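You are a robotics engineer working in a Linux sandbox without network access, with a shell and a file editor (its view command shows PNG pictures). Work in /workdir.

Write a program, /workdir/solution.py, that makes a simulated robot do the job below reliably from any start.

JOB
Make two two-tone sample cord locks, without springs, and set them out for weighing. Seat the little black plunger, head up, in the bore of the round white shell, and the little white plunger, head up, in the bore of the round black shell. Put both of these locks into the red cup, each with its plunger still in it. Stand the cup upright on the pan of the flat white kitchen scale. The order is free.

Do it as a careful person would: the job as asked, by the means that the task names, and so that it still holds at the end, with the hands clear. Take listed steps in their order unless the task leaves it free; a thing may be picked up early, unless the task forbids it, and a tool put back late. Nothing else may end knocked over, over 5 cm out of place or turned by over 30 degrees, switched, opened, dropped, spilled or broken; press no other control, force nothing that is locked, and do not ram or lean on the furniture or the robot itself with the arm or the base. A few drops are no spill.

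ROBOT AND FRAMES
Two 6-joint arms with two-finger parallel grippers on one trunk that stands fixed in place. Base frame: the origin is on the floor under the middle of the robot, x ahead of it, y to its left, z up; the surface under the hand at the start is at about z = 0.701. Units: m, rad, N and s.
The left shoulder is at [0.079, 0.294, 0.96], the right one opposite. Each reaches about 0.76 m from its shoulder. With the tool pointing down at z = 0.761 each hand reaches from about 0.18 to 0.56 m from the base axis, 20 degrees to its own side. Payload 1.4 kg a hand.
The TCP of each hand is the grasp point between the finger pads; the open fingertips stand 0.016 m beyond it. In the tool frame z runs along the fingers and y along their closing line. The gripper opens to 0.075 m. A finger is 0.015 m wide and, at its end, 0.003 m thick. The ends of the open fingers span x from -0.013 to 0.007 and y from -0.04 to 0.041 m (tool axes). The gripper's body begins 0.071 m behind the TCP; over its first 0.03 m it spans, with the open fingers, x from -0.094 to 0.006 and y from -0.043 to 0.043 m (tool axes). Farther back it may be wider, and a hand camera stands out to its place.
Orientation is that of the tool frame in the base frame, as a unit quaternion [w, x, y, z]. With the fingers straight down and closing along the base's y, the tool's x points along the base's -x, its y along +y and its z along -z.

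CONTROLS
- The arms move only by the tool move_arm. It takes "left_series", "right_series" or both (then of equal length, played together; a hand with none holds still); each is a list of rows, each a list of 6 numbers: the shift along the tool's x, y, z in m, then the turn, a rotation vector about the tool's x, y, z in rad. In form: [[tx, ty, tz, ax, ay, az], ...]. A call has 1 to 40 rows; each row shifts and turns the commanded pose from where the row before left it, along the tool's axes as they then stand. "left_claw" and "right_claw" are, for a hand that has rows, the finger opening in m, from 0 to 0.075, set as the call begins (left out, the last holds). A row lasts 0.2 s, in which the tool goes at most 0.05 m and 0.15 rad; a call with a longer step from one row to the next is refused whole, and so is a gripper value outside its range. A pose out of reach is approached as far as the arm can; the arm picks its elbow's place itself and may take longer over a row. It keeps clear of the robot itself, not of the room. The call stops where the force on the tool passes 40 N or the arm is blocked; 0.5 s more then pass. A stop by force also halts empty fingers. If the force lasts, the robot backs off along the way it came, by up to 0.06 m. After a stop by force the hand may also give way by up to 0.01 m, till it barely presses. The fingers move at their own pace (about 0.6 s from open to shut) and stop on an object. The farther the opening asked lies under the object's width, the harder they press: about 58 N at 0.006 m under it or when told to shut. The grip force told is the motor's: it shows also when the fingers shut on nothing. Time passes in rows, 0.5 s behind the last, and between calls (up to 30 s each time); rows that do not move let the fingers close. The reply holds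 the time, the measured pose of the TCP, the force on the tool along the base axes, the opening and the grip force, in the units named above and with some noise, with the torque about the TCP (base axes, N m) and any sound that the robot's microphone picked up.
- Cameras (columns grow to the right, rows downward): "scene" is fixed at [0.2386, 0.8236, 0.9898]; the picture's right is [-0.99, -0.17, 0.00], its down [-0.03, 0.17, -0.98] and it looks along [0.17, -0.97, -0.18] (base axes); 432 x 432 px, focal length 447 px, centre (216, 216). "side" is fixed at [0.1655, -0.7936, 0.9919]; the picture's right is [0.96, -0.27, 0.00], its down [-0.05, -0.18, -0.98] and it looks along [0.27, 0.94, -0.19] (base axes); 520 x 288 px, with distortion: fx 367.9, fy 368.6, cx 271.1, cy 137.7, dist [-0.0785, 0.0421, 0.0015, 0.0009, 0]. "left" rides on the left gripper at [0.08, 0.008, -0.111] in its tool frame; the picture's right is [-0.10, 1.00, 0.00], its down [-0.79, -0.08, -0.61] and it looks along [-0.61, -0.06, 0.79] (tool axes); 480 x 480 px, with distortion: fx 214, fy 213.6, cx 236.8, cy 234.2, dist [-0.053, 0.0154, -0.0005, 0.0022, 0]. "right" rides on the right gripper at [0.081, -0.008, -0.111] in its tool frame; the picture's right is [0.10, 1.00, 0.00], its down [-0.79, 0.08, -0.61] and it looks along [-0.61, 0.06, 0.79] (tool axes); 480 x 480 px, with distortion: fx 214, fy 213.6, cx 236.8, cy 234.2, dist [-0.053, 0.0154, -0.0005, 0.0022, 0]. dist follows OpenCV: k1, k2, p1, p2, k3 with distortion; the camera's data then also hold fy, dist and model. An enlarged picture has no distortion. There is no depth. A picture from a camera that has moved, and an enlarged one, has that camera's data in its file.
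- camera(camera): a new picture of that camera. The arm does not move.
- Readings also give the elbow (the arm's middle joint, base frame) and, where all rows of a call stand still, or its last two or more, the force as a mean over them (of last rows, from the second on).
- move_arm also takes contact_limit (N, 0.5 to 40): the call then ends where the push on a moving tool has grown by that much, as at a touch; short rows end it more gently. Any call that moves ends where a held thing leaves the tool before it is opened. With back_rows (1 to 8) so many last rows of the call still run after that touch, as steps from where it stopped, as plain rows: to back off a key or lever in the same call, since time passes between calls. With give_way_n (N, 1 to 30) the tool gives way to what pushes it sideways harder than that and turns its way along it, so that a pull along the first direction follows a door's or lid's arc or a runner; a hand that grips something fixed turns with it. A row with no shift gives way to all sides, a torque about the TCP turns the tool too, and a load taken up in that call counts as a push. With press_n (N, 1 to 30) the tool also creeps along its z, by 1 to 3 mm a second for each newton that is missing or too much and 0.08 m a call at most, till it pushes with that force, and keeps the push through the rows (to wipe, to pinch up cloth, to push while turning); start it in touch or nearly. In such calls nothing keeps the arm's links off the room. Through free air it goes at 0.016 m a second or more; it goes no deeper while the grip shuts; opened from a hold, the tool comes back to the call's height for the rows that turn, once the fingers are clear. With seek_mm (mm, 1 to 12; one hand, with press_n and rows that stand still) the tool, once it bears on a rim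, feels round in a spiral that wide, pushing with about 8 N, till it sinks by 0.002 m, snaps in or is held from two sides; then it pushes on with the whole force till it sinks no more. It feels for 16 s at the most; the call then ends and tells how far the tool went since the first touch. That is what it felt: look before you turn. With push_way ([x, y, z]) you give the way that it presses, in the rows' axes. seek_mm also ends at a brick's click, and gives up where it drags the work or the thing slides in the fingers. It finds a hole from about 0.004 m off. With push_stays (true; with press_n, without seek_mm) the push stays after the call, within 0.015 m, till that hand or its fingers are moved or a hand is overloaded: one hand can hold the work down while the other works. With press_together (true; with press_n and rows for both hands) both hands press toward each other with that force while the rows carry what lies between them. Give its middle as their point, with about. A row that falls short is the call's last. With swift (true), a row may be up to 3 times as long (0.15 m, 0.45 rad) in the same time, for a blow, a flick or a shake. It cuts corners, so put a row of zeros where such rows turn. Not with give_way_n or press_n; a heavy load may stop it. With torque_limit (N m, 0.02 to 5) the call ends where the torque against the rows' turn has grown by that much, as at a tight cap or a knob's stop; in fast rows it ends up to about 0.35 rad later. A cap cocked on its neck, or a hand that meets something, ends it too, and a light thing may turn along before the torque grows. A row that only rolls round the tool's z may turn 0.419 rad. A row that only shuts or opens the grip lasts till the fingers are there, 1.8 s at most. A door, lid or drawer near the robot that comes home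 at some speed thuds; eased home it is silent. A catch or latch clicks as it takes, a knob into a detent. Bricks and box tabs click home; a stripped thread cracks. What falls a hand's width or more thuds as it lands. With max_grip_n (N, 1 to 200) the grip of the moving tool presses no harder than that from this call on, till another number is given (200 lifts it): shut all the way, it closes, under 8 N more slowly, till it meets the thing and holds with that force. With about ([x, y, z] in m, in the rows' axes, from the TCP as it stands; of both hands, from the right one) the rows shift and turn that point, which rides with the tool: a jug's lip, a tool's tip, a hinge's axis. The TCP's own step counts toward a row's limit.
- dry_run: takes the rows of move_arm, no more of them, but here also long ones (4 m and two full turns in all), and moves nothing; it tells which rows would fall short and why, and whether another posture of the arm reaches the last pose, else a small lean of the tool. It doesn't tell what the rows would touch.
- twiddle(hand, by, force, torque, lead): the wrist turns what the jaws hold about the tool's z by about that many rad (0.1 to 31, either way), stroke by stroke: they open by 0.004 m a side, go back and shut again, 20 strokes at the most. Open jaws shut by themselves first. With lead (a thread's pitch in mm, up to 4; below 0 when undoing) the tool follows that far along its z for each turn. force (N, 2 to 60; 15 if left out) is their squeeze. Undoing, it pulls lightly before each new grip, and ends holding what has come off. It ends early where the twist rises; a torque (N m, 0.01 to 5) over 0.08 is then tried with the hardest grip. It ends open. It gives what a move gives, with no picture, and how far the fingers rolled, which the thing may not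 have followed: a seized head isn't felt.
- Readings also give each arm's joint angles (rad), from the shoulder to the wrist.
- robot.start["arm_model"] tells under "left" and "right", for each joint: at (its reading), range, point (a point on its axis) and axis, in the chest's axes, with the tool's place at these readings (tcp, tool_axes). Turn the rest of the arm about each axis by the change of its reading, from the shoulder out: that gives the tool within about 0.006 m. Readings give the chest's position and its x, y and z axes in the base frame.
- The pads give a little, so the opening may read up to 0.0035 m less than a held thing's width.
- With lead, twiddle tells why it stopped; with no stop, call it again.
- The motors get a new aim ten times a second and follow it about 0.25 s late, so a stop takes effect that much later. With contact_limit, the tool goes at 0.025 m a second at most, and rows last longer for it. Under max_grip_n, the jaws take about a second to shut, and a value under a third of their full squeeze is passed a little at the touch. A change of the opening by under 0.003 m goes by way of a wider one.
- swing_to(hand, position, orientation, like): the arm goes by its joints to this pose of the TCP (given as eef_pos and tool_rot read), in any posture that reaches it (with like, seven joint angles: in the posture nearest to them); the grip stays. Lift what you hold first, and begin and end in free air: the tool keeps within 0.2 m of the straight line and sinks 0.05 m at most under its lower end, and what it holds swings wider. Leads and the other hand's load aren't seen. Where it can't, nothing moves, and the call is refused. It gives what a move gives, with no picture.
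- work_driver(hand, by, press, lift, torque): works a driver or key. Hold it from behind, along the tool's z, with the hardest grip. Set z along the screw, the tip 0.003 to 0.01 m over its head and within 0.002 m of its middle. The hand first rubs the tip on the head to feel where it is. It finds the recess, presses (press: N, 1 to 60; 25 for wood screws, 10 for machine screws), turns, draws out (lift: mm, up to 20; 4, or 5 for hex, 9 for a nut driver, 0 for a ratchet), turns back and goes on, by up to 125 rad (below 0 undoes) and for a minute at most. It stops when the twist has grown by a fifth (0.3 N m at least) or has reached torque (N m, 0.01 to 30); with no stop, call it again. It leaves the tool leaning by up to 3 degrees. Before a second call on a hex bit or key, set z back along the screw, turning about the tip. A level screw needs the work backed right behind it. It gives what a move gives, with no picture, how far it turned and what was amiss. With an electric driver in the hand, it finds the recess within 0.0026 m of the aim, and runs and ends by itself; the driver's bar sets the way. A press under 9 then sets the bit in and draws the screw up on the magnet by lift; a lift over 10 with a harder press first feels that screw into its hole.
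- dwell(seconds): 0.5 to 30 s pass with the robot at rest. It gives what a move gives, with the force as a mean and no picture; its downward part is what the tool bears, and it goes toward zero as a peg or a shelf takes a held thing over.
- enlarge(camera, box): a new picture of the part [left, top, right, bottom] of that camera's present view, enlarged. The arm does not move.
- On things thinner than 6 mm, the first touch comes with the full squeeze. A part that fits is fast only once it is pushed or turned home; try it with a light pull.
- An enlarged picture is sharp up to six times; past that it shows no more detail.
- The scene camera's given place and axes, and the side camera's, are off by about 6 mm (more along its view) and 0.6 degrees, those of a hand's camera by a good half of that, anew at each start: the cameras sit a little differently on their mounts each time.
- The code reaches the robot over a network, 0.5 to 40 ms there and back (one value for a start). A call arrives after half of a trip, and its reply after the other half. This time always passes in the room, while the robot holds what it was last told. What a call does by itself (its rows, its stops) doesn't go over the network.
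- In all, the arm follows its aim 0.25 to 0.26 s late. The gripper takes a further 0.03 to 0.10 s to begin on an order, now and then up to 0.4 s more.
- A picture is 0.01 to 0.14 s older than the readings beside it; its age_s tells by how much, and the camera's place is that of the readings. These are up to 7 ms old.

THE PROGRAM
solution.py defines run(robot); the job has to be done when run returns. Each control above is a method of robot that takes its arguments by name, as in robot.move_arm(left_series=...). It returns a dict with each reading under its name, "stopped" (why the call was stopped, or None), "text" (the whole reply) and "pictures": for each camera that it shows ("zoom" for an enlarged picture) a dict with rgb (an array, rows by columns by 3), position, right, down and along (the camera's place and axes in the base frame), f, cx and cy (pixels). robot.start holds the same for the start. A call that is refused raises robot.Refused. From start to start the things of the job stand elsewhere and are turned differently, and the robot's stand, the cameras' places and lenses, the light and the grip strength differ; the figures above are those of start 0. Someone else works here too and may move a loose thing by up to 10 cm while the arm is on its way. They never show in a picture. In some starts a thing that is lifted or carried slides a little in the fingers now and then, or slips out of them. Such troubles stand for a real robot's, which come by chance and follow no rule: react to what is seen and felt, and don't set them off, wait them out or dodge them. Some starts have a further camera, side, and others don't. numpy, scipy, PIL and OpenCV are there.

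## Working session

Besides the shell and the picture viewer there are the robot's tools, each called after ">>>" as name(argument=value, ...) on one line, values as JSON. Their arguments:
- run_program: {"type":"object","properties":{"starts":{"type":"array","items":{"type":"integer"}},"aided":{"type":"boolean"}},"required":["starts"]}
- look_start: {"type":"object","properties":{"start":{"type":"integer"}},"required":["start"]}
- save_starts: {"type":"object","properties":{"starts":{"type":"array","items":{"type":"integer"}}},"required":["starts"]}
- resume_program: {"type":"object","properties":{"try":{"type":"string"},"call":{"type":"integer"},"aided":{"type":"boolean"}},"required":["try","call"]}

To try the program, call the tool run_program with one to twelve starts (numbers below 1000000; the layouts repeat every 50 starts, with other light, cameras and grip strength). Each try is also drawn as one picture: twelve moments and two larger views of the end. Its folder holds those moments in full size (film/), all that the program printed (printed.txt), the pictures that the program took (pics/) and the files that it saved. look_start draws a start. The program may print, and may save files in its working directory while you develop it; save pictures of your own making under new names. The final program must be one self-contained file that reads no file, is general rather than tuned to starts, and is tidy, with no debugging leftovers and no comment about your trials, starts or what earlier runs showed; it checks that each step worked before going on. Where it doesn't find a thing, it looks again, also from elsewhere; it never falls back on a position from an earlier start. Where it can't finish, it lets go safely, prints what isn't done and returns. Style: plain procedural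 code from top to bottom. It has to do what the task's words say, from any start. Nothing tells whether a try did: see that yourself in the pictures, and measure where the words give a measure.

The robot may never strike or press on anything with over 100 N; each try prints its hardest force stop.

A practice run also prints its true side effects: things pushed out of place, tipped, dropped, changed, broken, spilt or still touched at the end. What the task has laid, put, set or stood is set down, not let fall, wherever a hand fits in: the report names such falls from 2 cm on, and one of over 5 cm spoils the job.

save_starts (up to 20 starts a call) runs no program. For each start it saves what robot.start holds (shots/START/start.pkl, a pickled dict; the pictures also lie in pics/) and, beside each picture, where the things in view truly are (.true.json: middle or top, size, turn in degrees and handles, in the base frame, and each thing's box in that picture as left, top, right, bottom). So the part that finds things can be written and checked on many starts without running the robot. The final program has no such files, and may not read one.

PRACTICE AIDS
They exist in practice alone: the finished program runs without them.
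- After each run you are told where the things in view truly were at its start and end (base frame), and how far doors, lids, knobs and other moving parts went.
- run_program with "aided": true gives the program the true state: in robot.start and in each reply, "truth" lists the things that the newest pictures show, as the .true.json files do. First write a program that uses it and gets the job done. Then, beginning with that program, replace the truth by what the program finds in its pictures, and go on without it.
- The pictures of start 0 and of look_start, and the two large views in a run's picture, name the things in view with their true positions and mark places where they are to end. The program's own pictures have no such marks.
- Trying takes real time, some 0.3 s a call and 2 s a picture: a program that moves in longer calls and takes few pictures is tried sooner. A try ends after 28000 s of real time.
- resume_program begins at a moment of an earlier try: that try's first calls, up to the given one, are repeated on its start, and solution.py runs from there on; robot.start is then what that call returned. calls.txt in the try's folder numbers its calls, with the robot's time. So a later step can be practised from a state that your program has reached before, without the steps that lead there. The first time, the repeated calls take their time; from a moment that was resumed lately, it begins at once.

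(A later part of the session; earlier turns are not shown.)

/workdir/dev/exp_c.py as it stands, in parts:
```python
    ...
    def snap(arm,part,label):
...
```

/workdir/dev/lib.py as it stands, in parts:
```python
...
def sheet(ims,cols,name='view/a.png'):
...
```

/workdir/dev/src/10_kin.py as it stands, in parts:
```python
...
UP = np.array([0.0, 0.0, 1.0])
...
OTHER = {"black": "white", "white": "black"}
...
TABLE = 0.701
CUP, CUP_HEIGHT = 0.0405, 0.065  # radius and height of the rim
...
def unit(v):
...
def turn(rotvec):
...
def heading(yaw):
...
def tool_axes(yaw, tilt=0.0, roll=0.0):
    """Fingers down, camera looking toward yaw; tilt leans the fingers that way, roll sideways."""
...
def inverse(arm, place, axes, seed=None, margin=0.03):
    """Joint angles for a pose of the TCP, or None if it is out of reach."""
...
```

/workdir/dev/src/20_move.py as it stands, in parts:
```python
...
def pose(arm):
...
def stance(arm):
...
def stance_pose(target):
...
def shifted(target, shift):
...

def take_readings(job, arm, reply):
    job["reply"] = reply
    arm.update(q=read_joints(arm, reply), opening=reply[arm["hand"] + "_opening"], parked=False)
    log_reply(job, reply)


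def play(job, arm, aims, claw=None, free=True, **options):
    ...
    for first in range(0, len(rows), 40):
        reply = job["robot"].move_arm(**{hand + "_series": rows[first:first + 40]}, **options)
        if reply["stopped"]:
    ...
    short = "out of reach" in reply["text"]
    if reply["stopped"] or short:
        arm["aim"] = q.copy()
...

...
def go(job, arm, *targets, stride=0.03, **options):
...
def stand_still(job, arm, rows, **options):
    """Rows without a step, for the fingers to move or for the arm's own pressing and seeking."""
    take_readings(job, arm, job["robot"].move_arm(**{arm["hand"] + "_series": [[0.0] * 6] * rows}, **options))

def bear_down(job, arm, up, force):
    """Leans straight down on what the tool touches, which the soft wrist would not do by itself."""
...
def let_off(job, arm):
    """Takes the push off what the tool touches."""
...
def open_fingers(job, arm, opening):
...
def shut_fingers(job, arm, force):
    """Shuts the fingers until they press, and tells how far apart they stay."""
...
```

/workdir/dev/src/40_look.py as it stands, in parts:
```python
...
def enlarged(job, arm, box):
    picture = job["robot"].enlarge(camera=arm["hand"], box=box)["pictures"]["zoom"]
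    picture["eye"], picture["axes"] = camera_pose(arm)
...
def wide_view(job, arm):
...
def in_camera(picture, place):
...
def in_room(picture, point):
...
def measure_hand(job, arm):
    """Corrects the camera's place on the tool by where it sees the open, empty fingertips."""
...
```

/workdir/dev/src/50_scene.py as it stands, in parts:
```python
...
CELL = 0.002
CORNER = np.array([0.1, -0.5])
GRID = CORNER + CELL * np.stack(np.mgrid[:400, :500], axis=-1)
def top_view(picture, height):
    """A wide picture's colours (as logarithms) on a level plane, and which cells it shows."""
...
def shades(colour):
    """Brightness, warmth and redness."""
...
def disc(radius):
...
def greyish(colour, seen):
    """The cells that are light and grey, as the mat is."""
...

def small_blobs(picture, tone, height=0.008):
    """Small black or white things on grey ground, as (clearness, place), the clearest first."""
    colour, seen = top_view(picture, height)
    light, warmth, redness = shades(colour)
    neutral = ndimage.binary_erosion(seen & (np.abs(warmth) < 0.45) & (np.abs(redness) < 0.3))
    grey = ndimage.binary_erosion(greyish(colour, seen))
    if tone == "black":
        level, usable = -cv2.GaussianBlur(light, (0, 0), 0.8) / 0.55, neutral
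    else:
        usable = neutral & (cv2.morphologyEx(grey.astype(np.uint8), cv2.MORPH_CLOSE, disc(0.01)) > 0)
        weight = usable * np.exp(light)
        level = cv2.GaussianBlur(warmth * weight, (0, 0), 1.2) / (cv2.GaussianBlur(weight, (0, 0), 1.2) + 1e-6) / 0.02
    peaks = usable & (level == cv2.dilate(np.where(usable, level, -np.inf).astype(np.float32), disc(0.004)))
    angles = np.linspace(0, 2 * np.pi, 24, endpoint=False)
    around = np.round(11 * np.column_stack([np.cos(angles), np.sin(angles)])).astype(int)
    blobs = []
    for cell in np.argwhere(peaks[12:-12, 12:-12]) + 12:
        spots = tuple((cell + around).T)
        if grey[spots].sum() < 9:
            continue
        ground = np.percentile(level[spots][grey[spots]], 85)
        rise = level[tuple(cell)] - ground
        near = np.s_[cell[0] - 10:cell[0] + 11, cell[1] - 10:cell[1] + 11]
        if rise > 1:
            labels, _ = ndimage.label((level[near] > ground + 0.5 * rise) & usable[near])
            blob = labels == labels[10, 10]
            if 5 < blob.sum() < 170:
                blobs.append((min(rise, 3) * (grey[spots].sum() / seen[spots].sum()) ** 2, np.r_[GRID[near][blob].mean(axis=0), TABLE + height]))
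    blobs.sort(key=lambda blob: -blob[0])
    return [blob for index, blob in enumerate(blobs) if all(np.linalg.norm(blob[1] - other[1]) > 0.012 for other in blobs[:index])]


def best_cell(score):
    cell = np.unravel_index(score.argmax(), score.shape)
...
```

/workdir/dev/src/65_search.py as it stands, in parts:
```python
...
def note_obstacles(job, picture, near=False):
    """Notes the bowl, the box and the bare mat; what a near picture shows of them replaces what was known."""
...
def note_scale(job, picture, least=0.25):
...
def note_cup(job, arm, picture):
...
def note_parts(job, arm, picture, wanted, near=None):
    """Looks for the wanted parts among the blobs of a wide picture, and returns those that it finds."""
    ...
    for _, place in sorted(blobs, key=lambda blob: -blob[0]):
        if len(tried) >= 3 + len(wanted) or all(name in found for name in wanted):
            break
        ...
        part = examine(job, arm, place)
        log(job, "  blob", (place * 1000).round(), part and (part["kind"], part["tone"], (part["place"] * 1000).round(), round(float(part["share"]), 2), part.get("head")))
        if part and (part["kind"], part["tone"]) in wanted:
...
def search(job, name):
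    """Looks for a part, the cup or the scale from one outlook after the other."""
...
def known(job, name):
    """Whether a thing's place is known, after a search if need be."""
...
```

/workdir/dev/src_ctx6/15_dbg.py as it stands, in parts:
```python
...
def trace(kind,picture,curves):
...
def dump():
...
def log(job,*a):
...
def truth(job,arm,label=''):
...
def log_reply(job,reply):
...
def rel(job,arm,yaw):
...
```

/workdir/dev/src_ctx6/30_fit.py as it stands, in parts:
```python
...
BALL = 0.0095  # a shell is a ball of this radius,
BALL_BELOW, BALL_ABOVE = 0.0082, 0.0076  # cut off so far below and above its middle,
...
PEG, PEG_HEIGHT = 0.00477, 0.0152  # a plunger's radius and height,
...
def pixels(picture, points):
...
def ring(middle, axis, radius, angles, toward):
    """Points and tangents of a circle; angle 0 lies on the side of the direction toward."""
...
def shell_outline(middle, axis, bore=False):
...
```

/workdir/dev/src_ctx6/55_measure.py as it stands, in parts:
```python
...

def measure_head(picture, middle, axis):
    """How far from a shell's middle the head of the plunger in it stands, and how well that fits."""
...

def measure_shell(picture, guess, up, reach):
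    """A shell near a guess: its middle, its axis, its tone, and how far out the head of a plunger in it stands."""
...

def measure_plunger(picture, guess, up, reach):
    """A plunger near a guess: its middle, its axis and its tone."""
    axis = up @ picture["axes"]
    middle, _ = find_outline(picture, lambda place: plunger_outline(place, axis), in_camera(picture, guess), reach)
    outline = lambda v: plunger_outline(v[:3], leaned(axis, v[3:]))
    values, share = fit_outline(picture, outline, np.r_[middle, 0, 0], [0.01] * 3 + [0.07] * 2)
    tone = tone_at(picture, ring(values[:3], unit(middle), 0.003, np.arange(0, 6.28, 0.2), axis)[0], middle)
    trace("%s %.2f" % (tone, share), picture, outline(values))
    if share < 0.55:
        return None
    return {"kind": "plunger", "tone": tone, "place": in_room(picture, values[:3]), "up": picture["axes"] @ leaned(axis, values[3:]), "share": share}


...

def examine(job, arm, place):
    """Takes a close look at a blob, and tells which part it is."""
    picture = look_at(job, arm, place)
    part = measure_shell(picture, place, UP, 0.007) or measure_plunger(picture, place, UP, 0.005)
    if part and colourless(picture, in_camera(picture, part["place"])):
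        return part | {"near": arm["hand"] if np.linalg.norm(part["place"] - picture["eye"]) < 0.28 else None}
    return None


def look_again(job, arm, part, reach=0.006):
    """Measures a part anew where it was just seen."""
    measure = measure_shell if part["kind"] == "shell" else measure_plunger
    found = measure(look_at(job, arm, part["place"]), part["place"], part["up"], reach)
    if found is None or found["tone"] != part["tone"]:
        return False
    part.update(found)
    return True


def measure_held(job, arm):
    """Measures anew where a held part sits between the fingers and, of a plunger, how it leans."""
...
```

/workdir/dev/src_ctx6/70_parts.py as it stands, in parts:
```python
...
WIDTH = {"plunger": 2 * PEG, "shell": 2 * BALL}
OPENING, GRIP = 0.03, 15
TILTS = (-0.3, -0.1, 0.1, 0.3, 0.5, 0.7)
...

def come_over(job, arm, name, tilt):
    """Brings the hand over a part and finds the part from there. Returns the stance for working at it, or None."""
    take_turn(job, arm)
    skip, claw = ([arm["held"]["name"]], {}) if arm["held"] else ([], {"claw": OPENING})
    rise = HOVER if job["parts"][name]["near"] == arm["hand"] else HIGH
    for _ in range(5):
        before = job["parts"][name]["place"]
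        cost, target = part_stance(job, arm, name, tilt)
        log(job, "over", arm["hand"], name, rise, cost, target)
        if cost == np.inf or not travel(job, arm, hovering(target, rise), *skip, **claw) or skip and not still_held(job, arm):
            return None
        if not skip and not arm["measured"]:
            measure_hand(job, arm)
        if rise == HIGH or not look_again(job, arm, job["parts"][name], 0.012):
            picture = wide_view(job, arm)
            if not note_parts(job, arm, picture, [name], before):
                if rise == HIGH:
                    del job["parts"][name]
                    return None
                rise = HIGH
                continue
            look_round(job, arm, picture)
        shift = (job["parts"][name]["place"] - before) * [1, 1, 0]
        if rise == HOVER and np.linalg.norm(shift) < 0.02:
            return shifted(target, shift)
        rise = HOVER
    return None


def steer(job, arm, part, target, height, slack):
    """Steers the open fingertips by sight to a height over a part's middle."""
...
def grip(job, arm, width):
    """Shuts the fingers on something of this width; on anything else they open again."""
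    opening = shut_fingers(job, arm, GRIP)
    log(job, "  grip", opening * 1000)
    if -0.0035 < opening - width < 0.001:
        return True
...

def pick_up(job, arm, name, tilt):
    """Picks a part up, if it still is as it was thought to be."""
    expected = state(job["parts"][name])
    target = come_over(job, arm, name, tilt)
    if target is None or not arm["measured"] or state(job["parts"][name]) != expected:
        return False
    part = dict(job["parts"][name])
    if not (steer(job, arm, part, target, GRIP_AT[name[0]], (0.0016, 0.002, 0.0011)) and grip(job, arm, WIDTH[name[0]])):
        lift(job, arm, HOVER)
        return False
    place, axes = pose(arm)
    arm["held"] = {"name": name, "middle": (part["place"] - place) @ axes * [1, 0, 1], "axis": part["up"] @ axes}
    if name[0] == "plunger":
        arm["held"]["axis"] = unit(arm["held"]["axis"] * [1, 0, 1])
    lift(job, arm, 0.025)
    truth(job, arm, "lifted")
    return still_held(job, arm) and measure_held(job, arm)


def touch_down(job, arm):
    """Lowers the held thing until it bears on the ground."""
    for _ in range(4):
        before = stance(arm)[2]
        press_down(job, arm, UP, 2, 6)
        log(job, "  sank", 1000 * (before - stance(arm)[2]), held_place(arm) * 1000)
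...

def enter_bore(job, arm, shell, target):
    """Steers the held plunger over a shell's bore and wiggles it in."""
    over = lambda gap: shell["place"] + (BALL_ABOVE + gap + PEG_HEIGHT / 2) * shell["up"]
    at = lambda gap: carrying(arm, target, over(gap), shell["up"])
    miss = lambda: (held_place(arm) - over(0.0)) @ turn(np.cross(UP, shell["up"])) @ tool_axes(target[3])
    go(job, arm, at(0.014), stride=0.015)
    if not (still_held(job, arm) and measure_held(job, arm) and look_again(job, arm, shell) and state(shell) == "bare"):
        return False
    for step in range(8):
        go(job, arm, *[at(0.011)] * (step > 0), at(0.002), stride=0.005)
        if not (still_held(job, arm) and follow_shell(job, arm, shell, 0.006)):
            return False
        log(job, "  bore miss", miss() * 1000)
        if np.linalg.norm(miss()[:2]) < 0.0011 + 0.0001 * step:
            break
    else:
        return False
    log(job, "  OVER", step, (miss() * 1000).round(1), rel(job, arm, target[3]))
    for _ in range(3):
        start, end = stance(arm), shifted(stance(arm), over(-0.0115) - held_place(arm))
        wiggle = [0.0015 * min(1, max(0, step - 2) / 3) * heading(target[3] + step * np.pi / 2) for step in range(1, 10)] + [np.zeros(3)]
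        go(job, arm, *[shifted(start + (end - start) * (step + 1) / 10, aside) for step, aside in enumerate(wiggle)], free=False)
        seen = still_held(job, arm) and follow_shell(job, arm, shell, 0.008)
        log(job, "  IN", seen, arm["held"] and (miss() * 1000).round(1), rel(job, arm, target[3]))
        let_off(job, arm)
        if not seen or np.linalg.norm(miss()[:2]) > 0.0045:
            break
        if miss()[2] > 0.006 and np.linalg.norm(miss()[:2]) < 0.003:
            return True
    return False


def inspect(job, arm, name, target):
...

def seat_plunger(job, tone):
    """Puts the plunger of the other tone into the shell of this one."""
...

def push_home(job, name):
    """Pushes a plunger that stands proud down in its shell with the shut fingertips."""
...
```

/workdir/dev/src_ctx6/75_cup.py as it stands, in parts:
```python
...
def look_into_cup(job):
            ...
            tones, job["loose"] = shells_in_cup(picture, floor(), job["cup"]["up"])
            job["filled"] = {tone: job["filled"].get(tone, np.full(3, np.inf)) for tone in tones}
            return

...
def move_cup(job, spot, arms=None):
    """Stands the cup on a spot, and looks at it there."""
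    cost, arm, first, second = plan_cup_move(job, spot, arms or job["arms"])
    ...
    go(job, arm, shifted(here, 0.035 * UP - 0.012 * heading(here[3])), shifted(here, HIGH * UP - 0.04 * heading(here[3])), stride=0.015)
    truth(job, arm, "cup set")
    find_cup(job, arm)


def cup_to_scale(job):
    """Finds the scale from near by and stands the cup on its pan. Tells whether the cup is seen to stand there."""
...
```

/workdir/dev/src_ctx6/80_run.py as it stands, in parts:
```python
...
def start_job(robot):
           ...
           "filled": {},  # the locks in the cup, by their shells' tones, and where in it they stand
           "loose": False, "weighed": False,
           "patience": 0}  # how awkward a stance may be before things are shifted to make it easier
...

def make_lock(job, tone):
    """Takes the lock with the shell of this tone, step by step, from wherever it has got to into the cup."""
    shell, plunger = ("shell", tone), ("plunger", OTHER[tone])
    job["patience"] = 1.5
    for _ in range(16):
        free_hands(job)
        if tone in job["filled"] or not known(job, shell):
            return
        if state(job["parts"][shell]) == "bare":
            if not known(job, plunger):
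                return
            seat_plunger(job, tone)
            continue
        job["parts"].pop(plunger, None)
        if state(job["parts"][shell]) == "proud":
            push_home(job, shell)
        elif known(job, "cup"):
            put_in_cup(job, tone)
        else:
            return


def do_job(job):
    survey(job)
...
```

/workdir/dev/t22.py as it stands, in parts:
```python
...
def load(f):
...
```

```bash
cd /workdir; cat > dev/t31.py <<'E'
exec(open('/workdir/dev/t22.py').read().split("if __name__")[0])
ims=[]
for s,k in ((1,2),(6,2),(4,0),(3,0),(2,0),(31,3)):
    R=f'runs/040_start{s}'
    p=[load(j[:-5]) for j in sorted(glob.glob(R+'/pics/*zoom.json')) if json.load(open(j))['f']<260][k]
    c,seen=top_view(p,0.008);im=(np.exp(c).clip(0,255)*(0.4+0.6*seen[...,None])).astype(np.uint8)[...,::-1].copy()
    for tone,col in(('white',(0,0,255)),('black',(0,200,0))):
      for cl,b in small_blobs(p,tone):
        if cl>0.5: cv2.circle(im,tuple(((b[:2]-CORNER)/CELL).round().astype(int)[::-1].tolist()),int(5+3*cl),col,1)
    ims.append(im[:300])
sheet(ims,3)
E
python3 dev/t31.py
```

```text
(no output)
```

View /workdir/view/a.png

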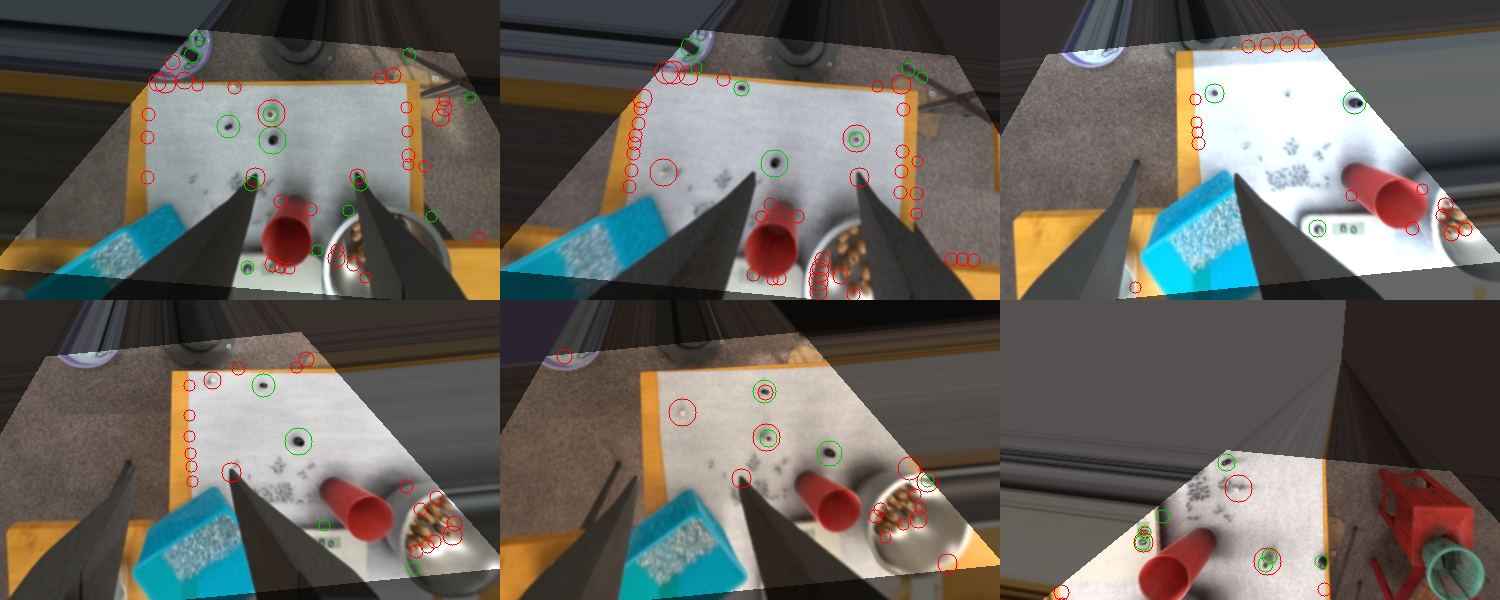

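```bash
cd /workdir; cat > dev/t30.py <<'E'
exec(open('/workdir/dev/t22.py').read().split("if __name__")[0])
L=pickle.load(open('dev/layouts.pkl','rb'))
def blobs2(picture, tone, it, height=0.008):
    colour, seen = top_view(picture, height)
    light, warmth, redness = shades(colour)
    grey = ndimage.binary_erosion(greyish(colour, seen))
    if not grey.any(): return []
    coloured = ((np.abs(warmth - np.median(warmth[grey])) > 0.25) | (np.abs(redness - np.median(redness[grey])) > 0.2))
    if tone == "black":
        level, usable = -cv2.GaussianBlur(light, (0, 0), 0.8) / 0.55, ndimage.binary_erosion(seen & (np.abs(warmth) < 0.45) & (np.abs(redness) < 0.3))
    else:
        usable = ndimage.binary_erosion(seen & ~coloured, iterations=it) & (cv2.morphologyEx(grey.astype(np.uint8), cv2.MORPH_CLOSE, disc(0.01)) > 0)
        weight = usable * np.exp(light)
        level = cv2.GaussianBlur(warmth * weight, (0, 0), 1.2) / (cv2.GaussianBlur(weight, (0, 0), 1.2) + 1e-6) / 0.02
    peaks = usable & (level == cv2.dilate(np.where(usable, level, -np.inf).astype(np.float32), disc(0.004)))
    angles = np.linspace(0, 2 * np.pi, 24, endpoint=False)
    around = np.round(11 * np.column_stack([np.cos(angles), np.sin(angles)])).astype(int)
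    blobs = []
    for cell in np.argwhere(peaks[12:-12, 12:-12]) + 12:
        spots = tuple((cell + around).T)
        plain=grey[spots]&usable[spots]
        if plain.sum() < 8: continue
        ground = np.percentile(level[spots][plain], 85)
        rise = level[tuple(cell)] - ground
        near = np.s_[cell[0] - 10:cell[0] + 11, cell[1] - 10:cell[1] + 11]
        if rise > 1:
            labels, _ = ndimage.label((level[near] > ground + 0.5 * rise) & usable[near])
            blob = labels == labels[10, 10]
            if 5 < blob.sum() < 170:
                blobs.append((min(rise, 3) * (plain.sum() / seen[spots].sum()) ** 1, np.r_[GRID[near][blob].mean(axis=0), TABLE + height]))
    blobs.sort(key=lambda blob: -blob[0])
    return [blob for index, blob in enumerate(blobs) if all(np.linalg.norm(blob[1] - other[1]) > 0.012 for other in blobs[:index])]
for R in sorted(glob.glob('runs/040_start*')):
    s=int(R.split('start')[1]);T=np.array([t['centre'] for t in L[s] if t['name'] in('cord lock plunger','cord lock shell')])
    ps=[load(j[:-5]) for j in sorted(glob.glob(R+'/pics/*zoom.json')) if json.load(open(j))['f']<260]
    for p in ps[0::2] if s<20 else ps[1::2]:
        f=lambda B:' '.join(('%s%.1f'%('abcd'[np.linalg.norm(T-b[1],axis=1).argmin()] if np.linalg.norm(T-b[1],axis=1).min()<0.03 else '-',b[0])) for b in [b for b in B if b[0]>0.5 and np.linalg.norm(b[1]-p['eye'])<0.5][:6])
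        print(s,f(blobs2(p,'white',2)).ljust(31),'|',f(blobs2(p,'white',3)).ljust(31),'|',f(blobs2(p,'black',3)))
E
python3 dev/t30.py
```

```text
0 b3.0 d3.0 -1.4 -0.8             | b3.0 d3.0 -1.4 -0.8             | c2.8 a2.1 -1.3 d1.3 -1.1 -1.0
0 d3.0 b2.1 -2.0 -1.2 -1.2 -1.0   | d3.0 b2.1 -1.8 -1.2 -1.2 -1.0   | c3.0 a2.2 -1.8 -1.6 d1.5 -1.0
1 d3.0 b1.5 -0.7                  | d3.0 b1.2 -0.6                  | c3.0 a1.7 -1.3 -1.0 -0.9 -0.7
1 d3.0 -2.3 -2.0 b1.5 -1.5 -1.5   | d3.0 -2.3 -1.9 -1.5 -1.5 b1.4   | c3.0 a2.4 -1.9 -1.6 -1.6 d1.2
2 b3.0 d3.0 -2.2 a1.0             | b3.0 d3.0 -2.2 a1.0             | -2.7 a2.4 -1.4 d1.4 -0.6
2 b3.0 d3.0 -2.4 -2.4 -1.9 -1.8   | b3.0 d3.0 -2.4 -2.4 -1.9 -1.8   | c3.0 a2.3 -1.8 d1.6 -1.5 -1.3
27 -2.9 b1.9 -1.2 d0.9 -0.8 -0.7   | -2.9 b1.9 -1.2                  | c2.7 a2.4 -1.7 -1.5 -1.5 -1.4
27 d3.0 b1.9 -0.5                  | d3.0 b1.7                       | c2.8 a2.2 -1.8 -1.5 -1.2 -1.2
3 -2.2 b2.0                       | -2.2 b1.9                       | c3.0 a2.6
3 d3.0 -2.3 b2.1 -2.0 -1.0        | d2.6 -2.3 -2.0 b1.9 -1.0        | c3.0 a2.2 -1.9 -1.8 -1.7 d1.5
31 -3.0                            | -3.0                            | -2.3 b2.0 -1.3 -1.2 -1.2 -1.1
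31 b3.0 d3.0 -0.6                  | b3.0 d3.0                       | a2.0 c1.5 d1.3 -1.2 d1.1 -0.8
4 -0.9                            | -0.9                            | c2.5 a1.8
4 d3.0 -2.1 -1.9 b1.8 -1.4 -1.1   | d3.0 b1.8 -1.6 -1.2 -1.1 -0.6   | c3.0 a2.3 -1.8 -1.7 d1.7 -1.0
5 b2.9 -1.8 -1.0 -0.6             | b2.9 -1.8 -1.0 -0.6             | c3.0 a2.1 -1.8 -1.3 -1.2 -1.0
5 b3.0 d3.0 -2.6 -2.1 -2.0 -1.8   | b3.0 d3.0 -2.8 -2.1 -2.0 -1.8   | c3.0 -2.0 a1.9 d1.2 -0.9 -0.7
6 b3.0 -1.7                       | b3.0 -1.7                       | c2.8 a1.5 -1.5 -1.2 -0.9 -0.8
6 d3.0 -3.0 -2.4 -2.4 -1.8 -0.7   | d3.0 -3.0 -2.4 -2.1 -1.8        | c3.0 -1.9 a1.5 d1.1 -0.9 -0.8
7 b2.6 -2.1 -0.6 -0.5             | b2.6 -2.1 -0.6 -0.5             | c3.0 a1.9 -1.8 -1.0 -0.8 -0.8
7 b2.9 -2.3 -1.9 d1.8 -0.9 -0.6   | b2.9 -2.3 d1.6 -1.5 -0.9 -0.5   | c3.0 a2.6 -1.8 -1.4 d1.2 -0.9
```

```bash
cd /workdir/dev; cat > ed.py <<'E'
def sub(f,a,b,n=1):
    s=open('/workdir/dev/src/'+f).read()
    assert s.count(a)>=1,(f,a)
    open('/workdir/dev/src/'+f,'w').write(s.replace(a,b) if n==0 else s.replace(a,b,n))
def rep(f,name,new):
    """replace top-level def name with new text (or delete)"""
    import re
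    s=open('/workdir/dev/src/'+f).read()
    a=s.index('def '+name+'(');m=re.search(r'\n\n\n(?=\S)',s[a:]);b=a+m.start()+3 if m else len(s)
    open('/workdir/dev/src/'+f,'w').write(s[:a]+(new.strip('\n')+('\n\n\n' if m else '\n') if new else '')+s[b:])
E
python3 - <<'E'
exec(open('/workdir/dev/ed.py').read())
sub('20_move.py','''def take_readings(''','''def order(job, control, **arguments):
    """Calls one of the robot's controls, and notes whether a latch was heard to snap."""
    reply = getattr(job["robot"], control)(**arguments)
    job["snapped"] |= any("heard" in line and "snap" in line for line in reply["text"].splitlines())
    log_reply(job, reply)
    return reply


def take_readings(''')
sub('20_move.py','''parked=False)
    log_reply(job, reply)
''','''parked=False)
''')
sub('20_move.py','job["robot"].move_arm(**{hand','order(job, "move_arm", **{hand')
sub('20_move.py','job["robot"].move_arm(**{arm','order(job, "move_arm", **{arm')
sub('40_look.py','job["robot"].enlarge(camera','order(job, "enlarge", camera')
sub('15_dbg.py','if reply["stopped"] or','if reply.get("stopped") or')
rep('50_scene.py','small_blobs','''
def small_blobs(picture, tone, height=0.008):
    """Small black or white things on grey ground, as (clearness, place), the clearest first."""
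    colour, seen = top_view(picture, height)
    light, warmth, redness = shades(colour)
    grey = ndimage.binary_erosion(greyish(colour, seen))
    if not grey.any():
        return []
    if tone == "black":
        usable = ndimage.binary_erosion(seen & (np.abs(warmth) < 0.45) & (np.abs(redness) < 0.3))
        level = -cv2.GaussianBlur(light, (0, 0), 0.8) / 0.55
    else:
        plain = seen & (np.abs(warmth - np.median(warmth[grey])) < 0.25) & (np.abs(redness - np.median(redness[grey])) < 0.2)
        usable = ndimage.binary_erosion(plain, iterations=2) & (cv2.morphologyEx(np.uint8(grey), cv2.MORPH_CLOSE, disc(0.01)) > 0)
        weight = usable * np.exp(light)
        level = cv2.GaussianBlur(warmth * weight, (0, 0), 1.2) / (cv2.GaussianBlur(weight, (0, 0), 1.2) + 1e-6) / 0.02
    peaks = usable & (level == cv2.dilate(np.where(usable, level, -np.inf).astype(np.float32), disc(0.004)))
    angles = np.linspace(0, 2 * np.pi, 24, endpoint=False)
    around = np.round(11 * np.column_stack([np.cos(angles), np.sin(angles)])).astype(int)
    blobs = []
    for cell in np.argwhere(peaks[12:-12, 12:-12]) + 12:
        spots = tuple((cell + around).T)
        ground = level[spots][grey[spots] & usable[spots]]
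        rise = level[tuple(cell)] - np.percentile(ground, 85) if len(ground) >= 8 else 0.0
        if rise > 1:
            near = np.s_[cell[0] - 10:cell[0] + 11, cell[1] - 10:cell[1] + 11]
            labels, _ = ndimage.label((level[near] > level[tuple(cell)] - 0.5 * rise) & usable[near])
            blob = labels == labels[10, 10]
            if 5 < blob.sum() < 170:
                blobs.append((min(rise, 3) * (len(ground) / seen[spots].sum()) ** 1.3, np.r_[GRID[near][blob].mean(axis=0), TABLE + height]))
    blobs.sort(key=lambda blob: -blob[0])
    return [blob for index, blob in enumerate(blobs) if all(np.linalg.norm(blob[1] - other[1]) > 0.012 for other in blobs[:index])]
''')
rep('55_measure.py','tone_at','''
def tone_of(picture, part):
    """Whether a part is black or white, against the ground round it."""
    middle, axis = in_camera(picture, part["place"]), part["up"] @ picture["axes"]
    ground = np.median(samples(picture, pixels(picture, ring(middle, unit(middle), 0.016, np.arange(0, 6.28, 0.1), axis)[0])))
    radius, reach = (0.8 * BALL, 2.2) if part["kind"] == "shell" else (0.003, np.pi)
    own = np.percentile(samples(picture, pixels(picture, ring(middle, unit(middle), radius, np.linspace(-reach, reach, 40), -axis)[0])), 65)
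    part["ratio"] = own / ground  # DBG
    return "black" if own < 0.5 * ground else "white"
''')
rep('55_measure.py','measure_head','')
rep('55_measure.py','measure_shell','''
def measure_shell(picture, guess, up, reach, bare):
    """A shell near a guess: its middle and, of a bare one, its axis."""
    axis = up @ picture["axes"]
    middle, share = find_outline(picture, lambda place: shell_outline(place, axis), in_camera(picture, guess), reach)
    if share < 0.55:
        trace("no shell %.2f" % share, picture, shell_outline(middle, axis))
        return None
    if bare:
        outline = lambda v: shell_outline(v[:3], leaned(axis, v[3:]), True)
        values, share = fit_outline(picture, outline, np.r_[middle, 0, 0], [0.01] * 3 + [0.07] * 2)
        middle, axis = values[:3], leaned(axis, values[3:])
    trace("shell %.2f" % share, picture, shell_outline(middle, axis, bare))
    return {"kind": "shell", "place": in_room(picture, middle), "up": picture["axes"] @ axis, "share": share}
''')
rep('55_measure.py','measure_plunger','''
def measure_plunger(picture, guess, up, reach):
    """A plunger near a guess: its middle and its axis."""
    axis = up @ picture["axes"]
    middle, _ = find_outline(picture, lambda place: plunger_outline(place, axis), in_camera(picture, guess), reach)
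    outline = lambda v: plunger_outline(v[:3], leaned(axis, v[3:]))
    values, share = fit_outline(picture, outline, np.r_[middle, 0, 0], [0.01] * 3 + [0.07] * 2)
    trace("plunger %.2f" % share, picture, outline(values))
    if share < 0.6:
        return None
    return {"kind": "plunger", "place": in_room(picture, values[:3]), "up": picture["axes"] @ leaned(axis, values[3:]), "share": share}
''')
rep('55_measure.py','examine','''
def examine(job, arm, place):
    """Takes a close look at a blob, and tells which part it is."""
    picture = look_at(job, arm, place)
    part = measure_shell(picture, place, UP, 0.007, False) or measure_plunger(picture, place, UP, 0.005)
    if part is None or abs(part["place"][2] - place[2]) > 0.025 or not colourless(picture, in_camera(picture, part["place"])):
        return None
    return part | {"tone": tone_of(picture, part), "near": arm["hand"] if np.linalg.norm(part["place"] - picture["eye"]) < 0.28 else None}
''')
rep('55_measure.py','look_again','''
def look_again(job, arm, part, reach=0.006):
    """Measures a part anew where it was just seen."""
    picture = look_at(job, arm, part["place"])
    if part["kind"] == "shell":
        found = measure_shell(picture, part["place"], part["up"], reach, job["stages"][part["tone"]] == "apart")
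    else:
        found = measure_plunger(picture, part["place"], part["up"], reach)
    part.update(found or {})
    return found is not None
''')
sub('65_search.py','len(tried) >= 3 + len(wanted)','len(tried) >= 5 + len(wanted)')
sub('65_search.py','part.get("head")','round(float(part["ratio"]), 2)')
rep('70_parts.py','state','')
sub('70_parts.py','OPENING, GRIP = 0.03, 15','OPENING = 0.03\nGENTLE_GRIP, GRIP = 5, 15  # N; a part that still stands on the mat is gripped gently')
rep('70_parts.py','come_over','''
def come_over(job, arm, name, tilt):
    """Brings the hand over a part and finds the part from there. Returns the stance for working at it, or None."""
    take_turn(job, arm)
    skip, claw = ([arm["held"]["name"]], {}) if arm["held"] else ([], {"claw": OPENING})
    rise = HOVER if job["parts"][name]["near"] == arm["hand"] else HIGH
    for _ in range(5):
        before = job["parts"][name]["place"]
        cost, target = part_stance(job, arm, name, tilt)
        log(job, "over", arm["hand"], name, rise, cost, target)
        if cost == np.inf or not travel(job, arm, hovering(target, rise), *skip, **claw) or skip and not still_held(job, arm):
            return None
        if not skip and not arm["measured"]:
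            measure_hand(job, arm)
        found = look_again(job, arm, job["parts"][name], 0.012)
        if rise == HIGH or not found:
            picture = wide_view(job, arm)
            found = found or note_parts(job, arm, picture, [name], before)
            look_round(job, arm, picture)
        if not found and rise == HIGH:
            del job["parts"][name]
            return None
        job["parts"][name]["near"] = arm["hand"] if found else None
        shift = (job["parts"][name]["place"] - before) * [1, 1, 0]
        if np.linalg.norm(shift) > 0.02: log(job, "MOVED", name, shift * 1000)
        if found and rise == HOVER and np.linalg.norm(shift) < 0.02:
            return shifted(target, shift)
        rise = HOVER if found else HIGH
    return None
''')
sub('70_parts.py','opening = shut_fingers(job, arm, GRIP)','opening = shut_fingers(job, arm, GENTLE_GRIP)')
sub('70_parts.py','if -0.0035 < opening - width < 0.001:','if -0.0035 < opening - width < 0.0015:')
rep('70_parts.py','pick_up','''
def pick_up(job, arm, name, tilt):
    """Picks a part up, and measures how it sits in the fingers."""
    target = come_over(job, arm, name, tilt)
    if target is None or not arm["measured"]:
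        return False
    part = job["parts"][name]
    if not (steer(job, arm, part, target, GRIP_AT[name[0]], (0.0016, 0.002, 0.0011)) and grip(job, arm, WIDTH[name[0]])):
        lift(job, arm, HOVER)
        return False
    place, axes = pose(arm)
    arm["held"] = {"name": name, "middle": (part["place"] - place) @ axes * [1, 0, 1], "axis": part["up"] @ axes}
    if name[0] == "plunger":
        arm["held"]["axis"] = unit(arm["held"]["axis"] * [1, 0, 1])
    lift(job, arm, 0.02)
    if pose(arm)[0][2] - place[2] < 0.008:
        log(job, "STUCK", name)
        open_fingers(job, arm, OPENING)
        lift(job, arm, HOVER)
        return False
    shut_fingers(job, arm, GRIP)
    truth(job, arm, "lifted")
    return still_held(job, arm) and measure_held(job, arm)
''')
rep('70_parts.py','enter_bore','''
def enter_bore(job, arm, shell, target):
    """Steers the held plunger over a shell's bore and lowers it in, a few millimetres between one look and the next."""
    over = lambda gap: shell["place"] + (BALL_ABOVE + gap + PEG_HEIGHT / 2) * shell["up"]
    at = lambda gap: carrying(arm, target, over(gap), shell["up"])
    miss = lambda: (held_place(arm) - over(0.0)) @ turn(np.cross(UP, shell["up"])) @ tool_axes(target[3])
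    go(job, arm, at(0.014), stride=0.015)
    if not (still_held(job, arm) and measure_held(job, arm) and look_again(job, arm, shell)):
        return False
    for step in range(8):
        go(job, arm, *[at(0.011)] * (step > 0), at(0.002), stride=0.005)
        if not (still_held(job, arm) and follow_shell(job, arm, shell, 0.006)):
            return False
        log(job, "  bore miss", miss() * 1000)
        if np.linalg.norm(miss()[:2]) < 0.0011 + 0.0001 * step:
            break
    else:
        return False
    log(job, "  OVER", step, (miss() * 1000).round(1), rel(job, arm, target[3]))
    depth, wiggle = miss()[2], 0.0
    for _ in range(6):
        start, end = stance(arm), shifted(stance(arm), over(-min(max(depth, -0.001) + 0.0045, 0.0095)) - held_place(arm))
        asides = [wiggle * heading(target[3] + step * np.pi / 2) for step in range(5)] + [np.zeros(3)]
        go(job, arm, *[shifted(start + (end - start) * (step + 1) / 6, aside) for step, aside in enumerate(asides)], free=False)
        seen = still_held(job, arm) and follow_shell(job, arm, shell, 0.006)
        log(job, "  IN", seen, arm["held"] and (miss() * 1000).round(1), rel(job, arm, target[3]))
        if not seen or np.linalg.norm(miss()[:2]) > 0.0035 or miss()[2] > 0.006:
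            break
        depth, wiggle = miss()[2], 0.0012 * (miss()[2] - depth < 0.0015)
    let_off(job, arm)
    return seen and miss()[2] > 0.003 + max(0.0, 2 * np.linalg.norm(miss()[:2]) - 0.003)
''')
rep('70_parts.py','inspect','')
rep('70_parts.py','seat_plunger','''
def enter_plunger(job, tone):
    """Puts the plunger of the other tone into the bore of the shell of this one."""
    shell, plunger = ("shell", tone), ("plunger", OTHER[tone])
    costs = lambda arm, tilt: [part_stance(job, arm, name, tilt)[0] for name in (shell, plunger)]
    cost, arm, tilt = easiest(job, lambda arm, tilt: np.dot(costs(arm, tilt), [1.0, 0.5]) + 12 * tilt ** 2, STEEP_TILTS)
    log(job, "SEAT", tone, cost, arm["hand"], tilt)
    if cost > job["patience"]:
        middle = free_spot(job, job["arms"], BALL, job["parts"][shell]["place"], shell)
        return shift_part(job, max((shell, plunger), key=lambda name: np.linalg.norm((job["parts"][name]["place"] - middle)[:2])))
    if job["parts"][shell]["near"] != arm["hand"] and come_over(job, arm, shell, tilt) is None:
        return
    if not pick_up(job, arm, plunger, tilt):
        return
    for _ in range(4):
        target = come_over(job, arm, shell, tilt)
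        if target is None:
            return
        if enter_bore(job, arm, job["parts"][shell], target):
            open_fingers(job, arm, OPENING)
            lift(job, arm, 0.02)
            log(job, "  LET GO", rel(job, arm, target[3]))
            del job["parts"][plunger]
            job["stages"][tone] = "entered"
            job["parts"][shell]["up"] = UP
            return
        lift(job, arm, 0.025)
        if not still_held(job, arm):
            return
''')
rep('70_parts.py','push_home','''
def push_home(job, tone):
    """Pushes a plunger down in its shell with the shut fingertips until it snaps in."""
    name = ("shell", tone)
    cost, arm, tilt = easiest(job, lambda arm, tilt: part_stance(job, arm, name, tilt)[0] + 12 * tilt ** 2, STEEP_TILTS)
    log(job, "PUSH", name, cost, arm["hand"], tilt)
    if cost > job["patience"] + 2:
        return shift_part(job, name)
    target = come_over(job, arm, name, tilt)
    if target is None:
        return
    lock = job["parts"][name]
    at = lambda height: np.r_[lock["place"] + height * UP, target[3:]]
    aside = lambda: np.linalg.norm((stance(arm)[:3] - lock["place"])[:2])
    stand_still(job, arm, 4, **{arm["hand"] + "_claw": 0.003})
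    for _ in range(3):
        if job["snapped"] or not steer(job, arm, lock, target, 0.023, (0.0015, 0.0012, 0.003)):
            break
        go(job, arm, at(0.011), stride=0.002, free=False)
        for force in (5, 9, 14, 20):
            if job["snapped"] or not look_again(job, arm, lock) or aside() > 0.003:
                break
            bear_down(job, arm, UP, force)
            log(job, "  pushed", force, (1000 * (stance(arm)[:3] - lock["place"]) @ tool_axes(target[3])).round(1), rel(job, arm, target[3]))
        log(job, "  ended", (1000 * (stance(arm)[:3] - lock["place"]) @ tool_axes(target[3])).round(1))
        let_off(job, arm)
        lift(job, arm, 0.015)
        if not look_again(job, arm, lock, 0.012):
            break
    log(job, "  SNAPPED", job["snapped"], rel(job, arm, target[3]))
    travel(job, arm, hovering(target), claw=OPENING)
    if not job["snapped"] and note_parts(job, arm, wide_view(job, arm), [("plunger", OTHER[tone])], lock["place"]):
        job["stages"][tone] = "apart"
''')
sub('80_run.py','''"loose": False,''','''"stages": dict.fromkeys(OTHER, "apart"), "snapped": False, "loose": False,''')
rep('80_run.py','make_lock','''
def make_lock(job, tone):
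    """Takes the lock with the shell of this tone, step by step, from wherever it has got to into the cup."""
    shell, plunger = ("shell", tone), ("plunger", OTHER[tone])
    job.update(patience=1.5, snapped=False)
    for _ in range(12):
        free_hands(job)
        if job["snapped"]:
            job["stages"][tone] = "latched"
            job["parts"].pop(plunger, None)
        if tone in job["filled"] or not known(job, shell):
            return
        if job["stages"][tone] == "apart" and not known(job, plunger):
            job["stages"][tone] = "entered"  # if it is nowhere else, it may have fallen into the bore
        if job["stages"][tone] == "apart":
            enter_plunger(job, tone)
        elif job["stages"][tone] == "entered":
            push_home(job, tone)
        elif known(job, "cup"):
            put_in_cup(job, tone)
        else:
            return
''')
sub('75_cup.py','''            job["filled"] = {tone: job["filled"].get(tone, np.full(3, np.inf)) for tone in tones}
''','''            pickle.dump((picture, floor(), job["cup"]["up"]), open("peer.pkl", "wb"))  # DBG
''')
rep('75_cup.py','cup_to_scale','''
def view_scale(job, arm):
    """Looks at the scale from high up, and tells whether the cup stands upright on its pan."""
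    take_turn(job, arm)
    way = bearing(arm, pan_middle(job))
    views = [np.r_[pan_middle(job)[:2] - back * heading(way)[:2], TABLE + 0.19, way, tilt, 0.0] for back, tilt in ((0.1, 0.6), (0.16, 0.6), (0.22, 0.6))]
    view = next((view for view in views if inverse(arm, *stance_pose(view), margin=0.08) is not None), None)
    if view is None:
        return False
    swing(job, arm, view, claw=0.075)
    picture = wide_view(job, arm)
    note_obstacles(job, picture, near=True)
    seen = note_scale(job, picture)
    if not note_cup(job, arm, picture):
        return False
    off = (job["cup"]["place"] - CUP_HEIGHT * job["cup"]["up"] - pan_middle(job)) @ turn([0, 0, job["scale"]["yaw"]])
    log(job, "  OFF", seen, (off * 1000).round(), job["cup"]["up"] * 57)
    return np.abs(off[:2]).max() < 0.035 and off[2] > -0.011 and job["cup"]["up"][2] > 0.98


def cup_to_scale(job):
    """Stands the cup on the scale's pan, and tells whether it is then seen to stand there."""
    def spot(arm):
        away = (pan_middle(job) - arm["points"][0]) * [1, 1, 0]
        return pan_middle(job) - unit(away) * np.clip(np.linalg.norm(away) - 0.6, 0.0, 0.02)

    cost, arm, _, second = cheapest(plan_cup_move(job, spot(arm), [arm]) for arm in job["arms"])
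    log(job, "SCALE", cost, arm["hand"], second)
    if cost == np.inf:
        move_cup(job, free_spot(job, job["arms"], CUP, job["cup"]["place"], "cup"))
        return False
    if view_scale(job, arm):
        return True
    move_cup(job, spot(arm), [arm])
    return view_scale(job, arm)
''')
sub('75_cup.py','''    truth(job, arm, "cup set")
    find_cup(job, arm)
''','''    truth(job, arm, "cup set")
''')
sub('75_cup.py','"""Stands the cup on a spot, and looks at it there."""','"""Stands the cup on a spot."""')
E
./mk.sh dev/none.py
```

```text
(no output)
```

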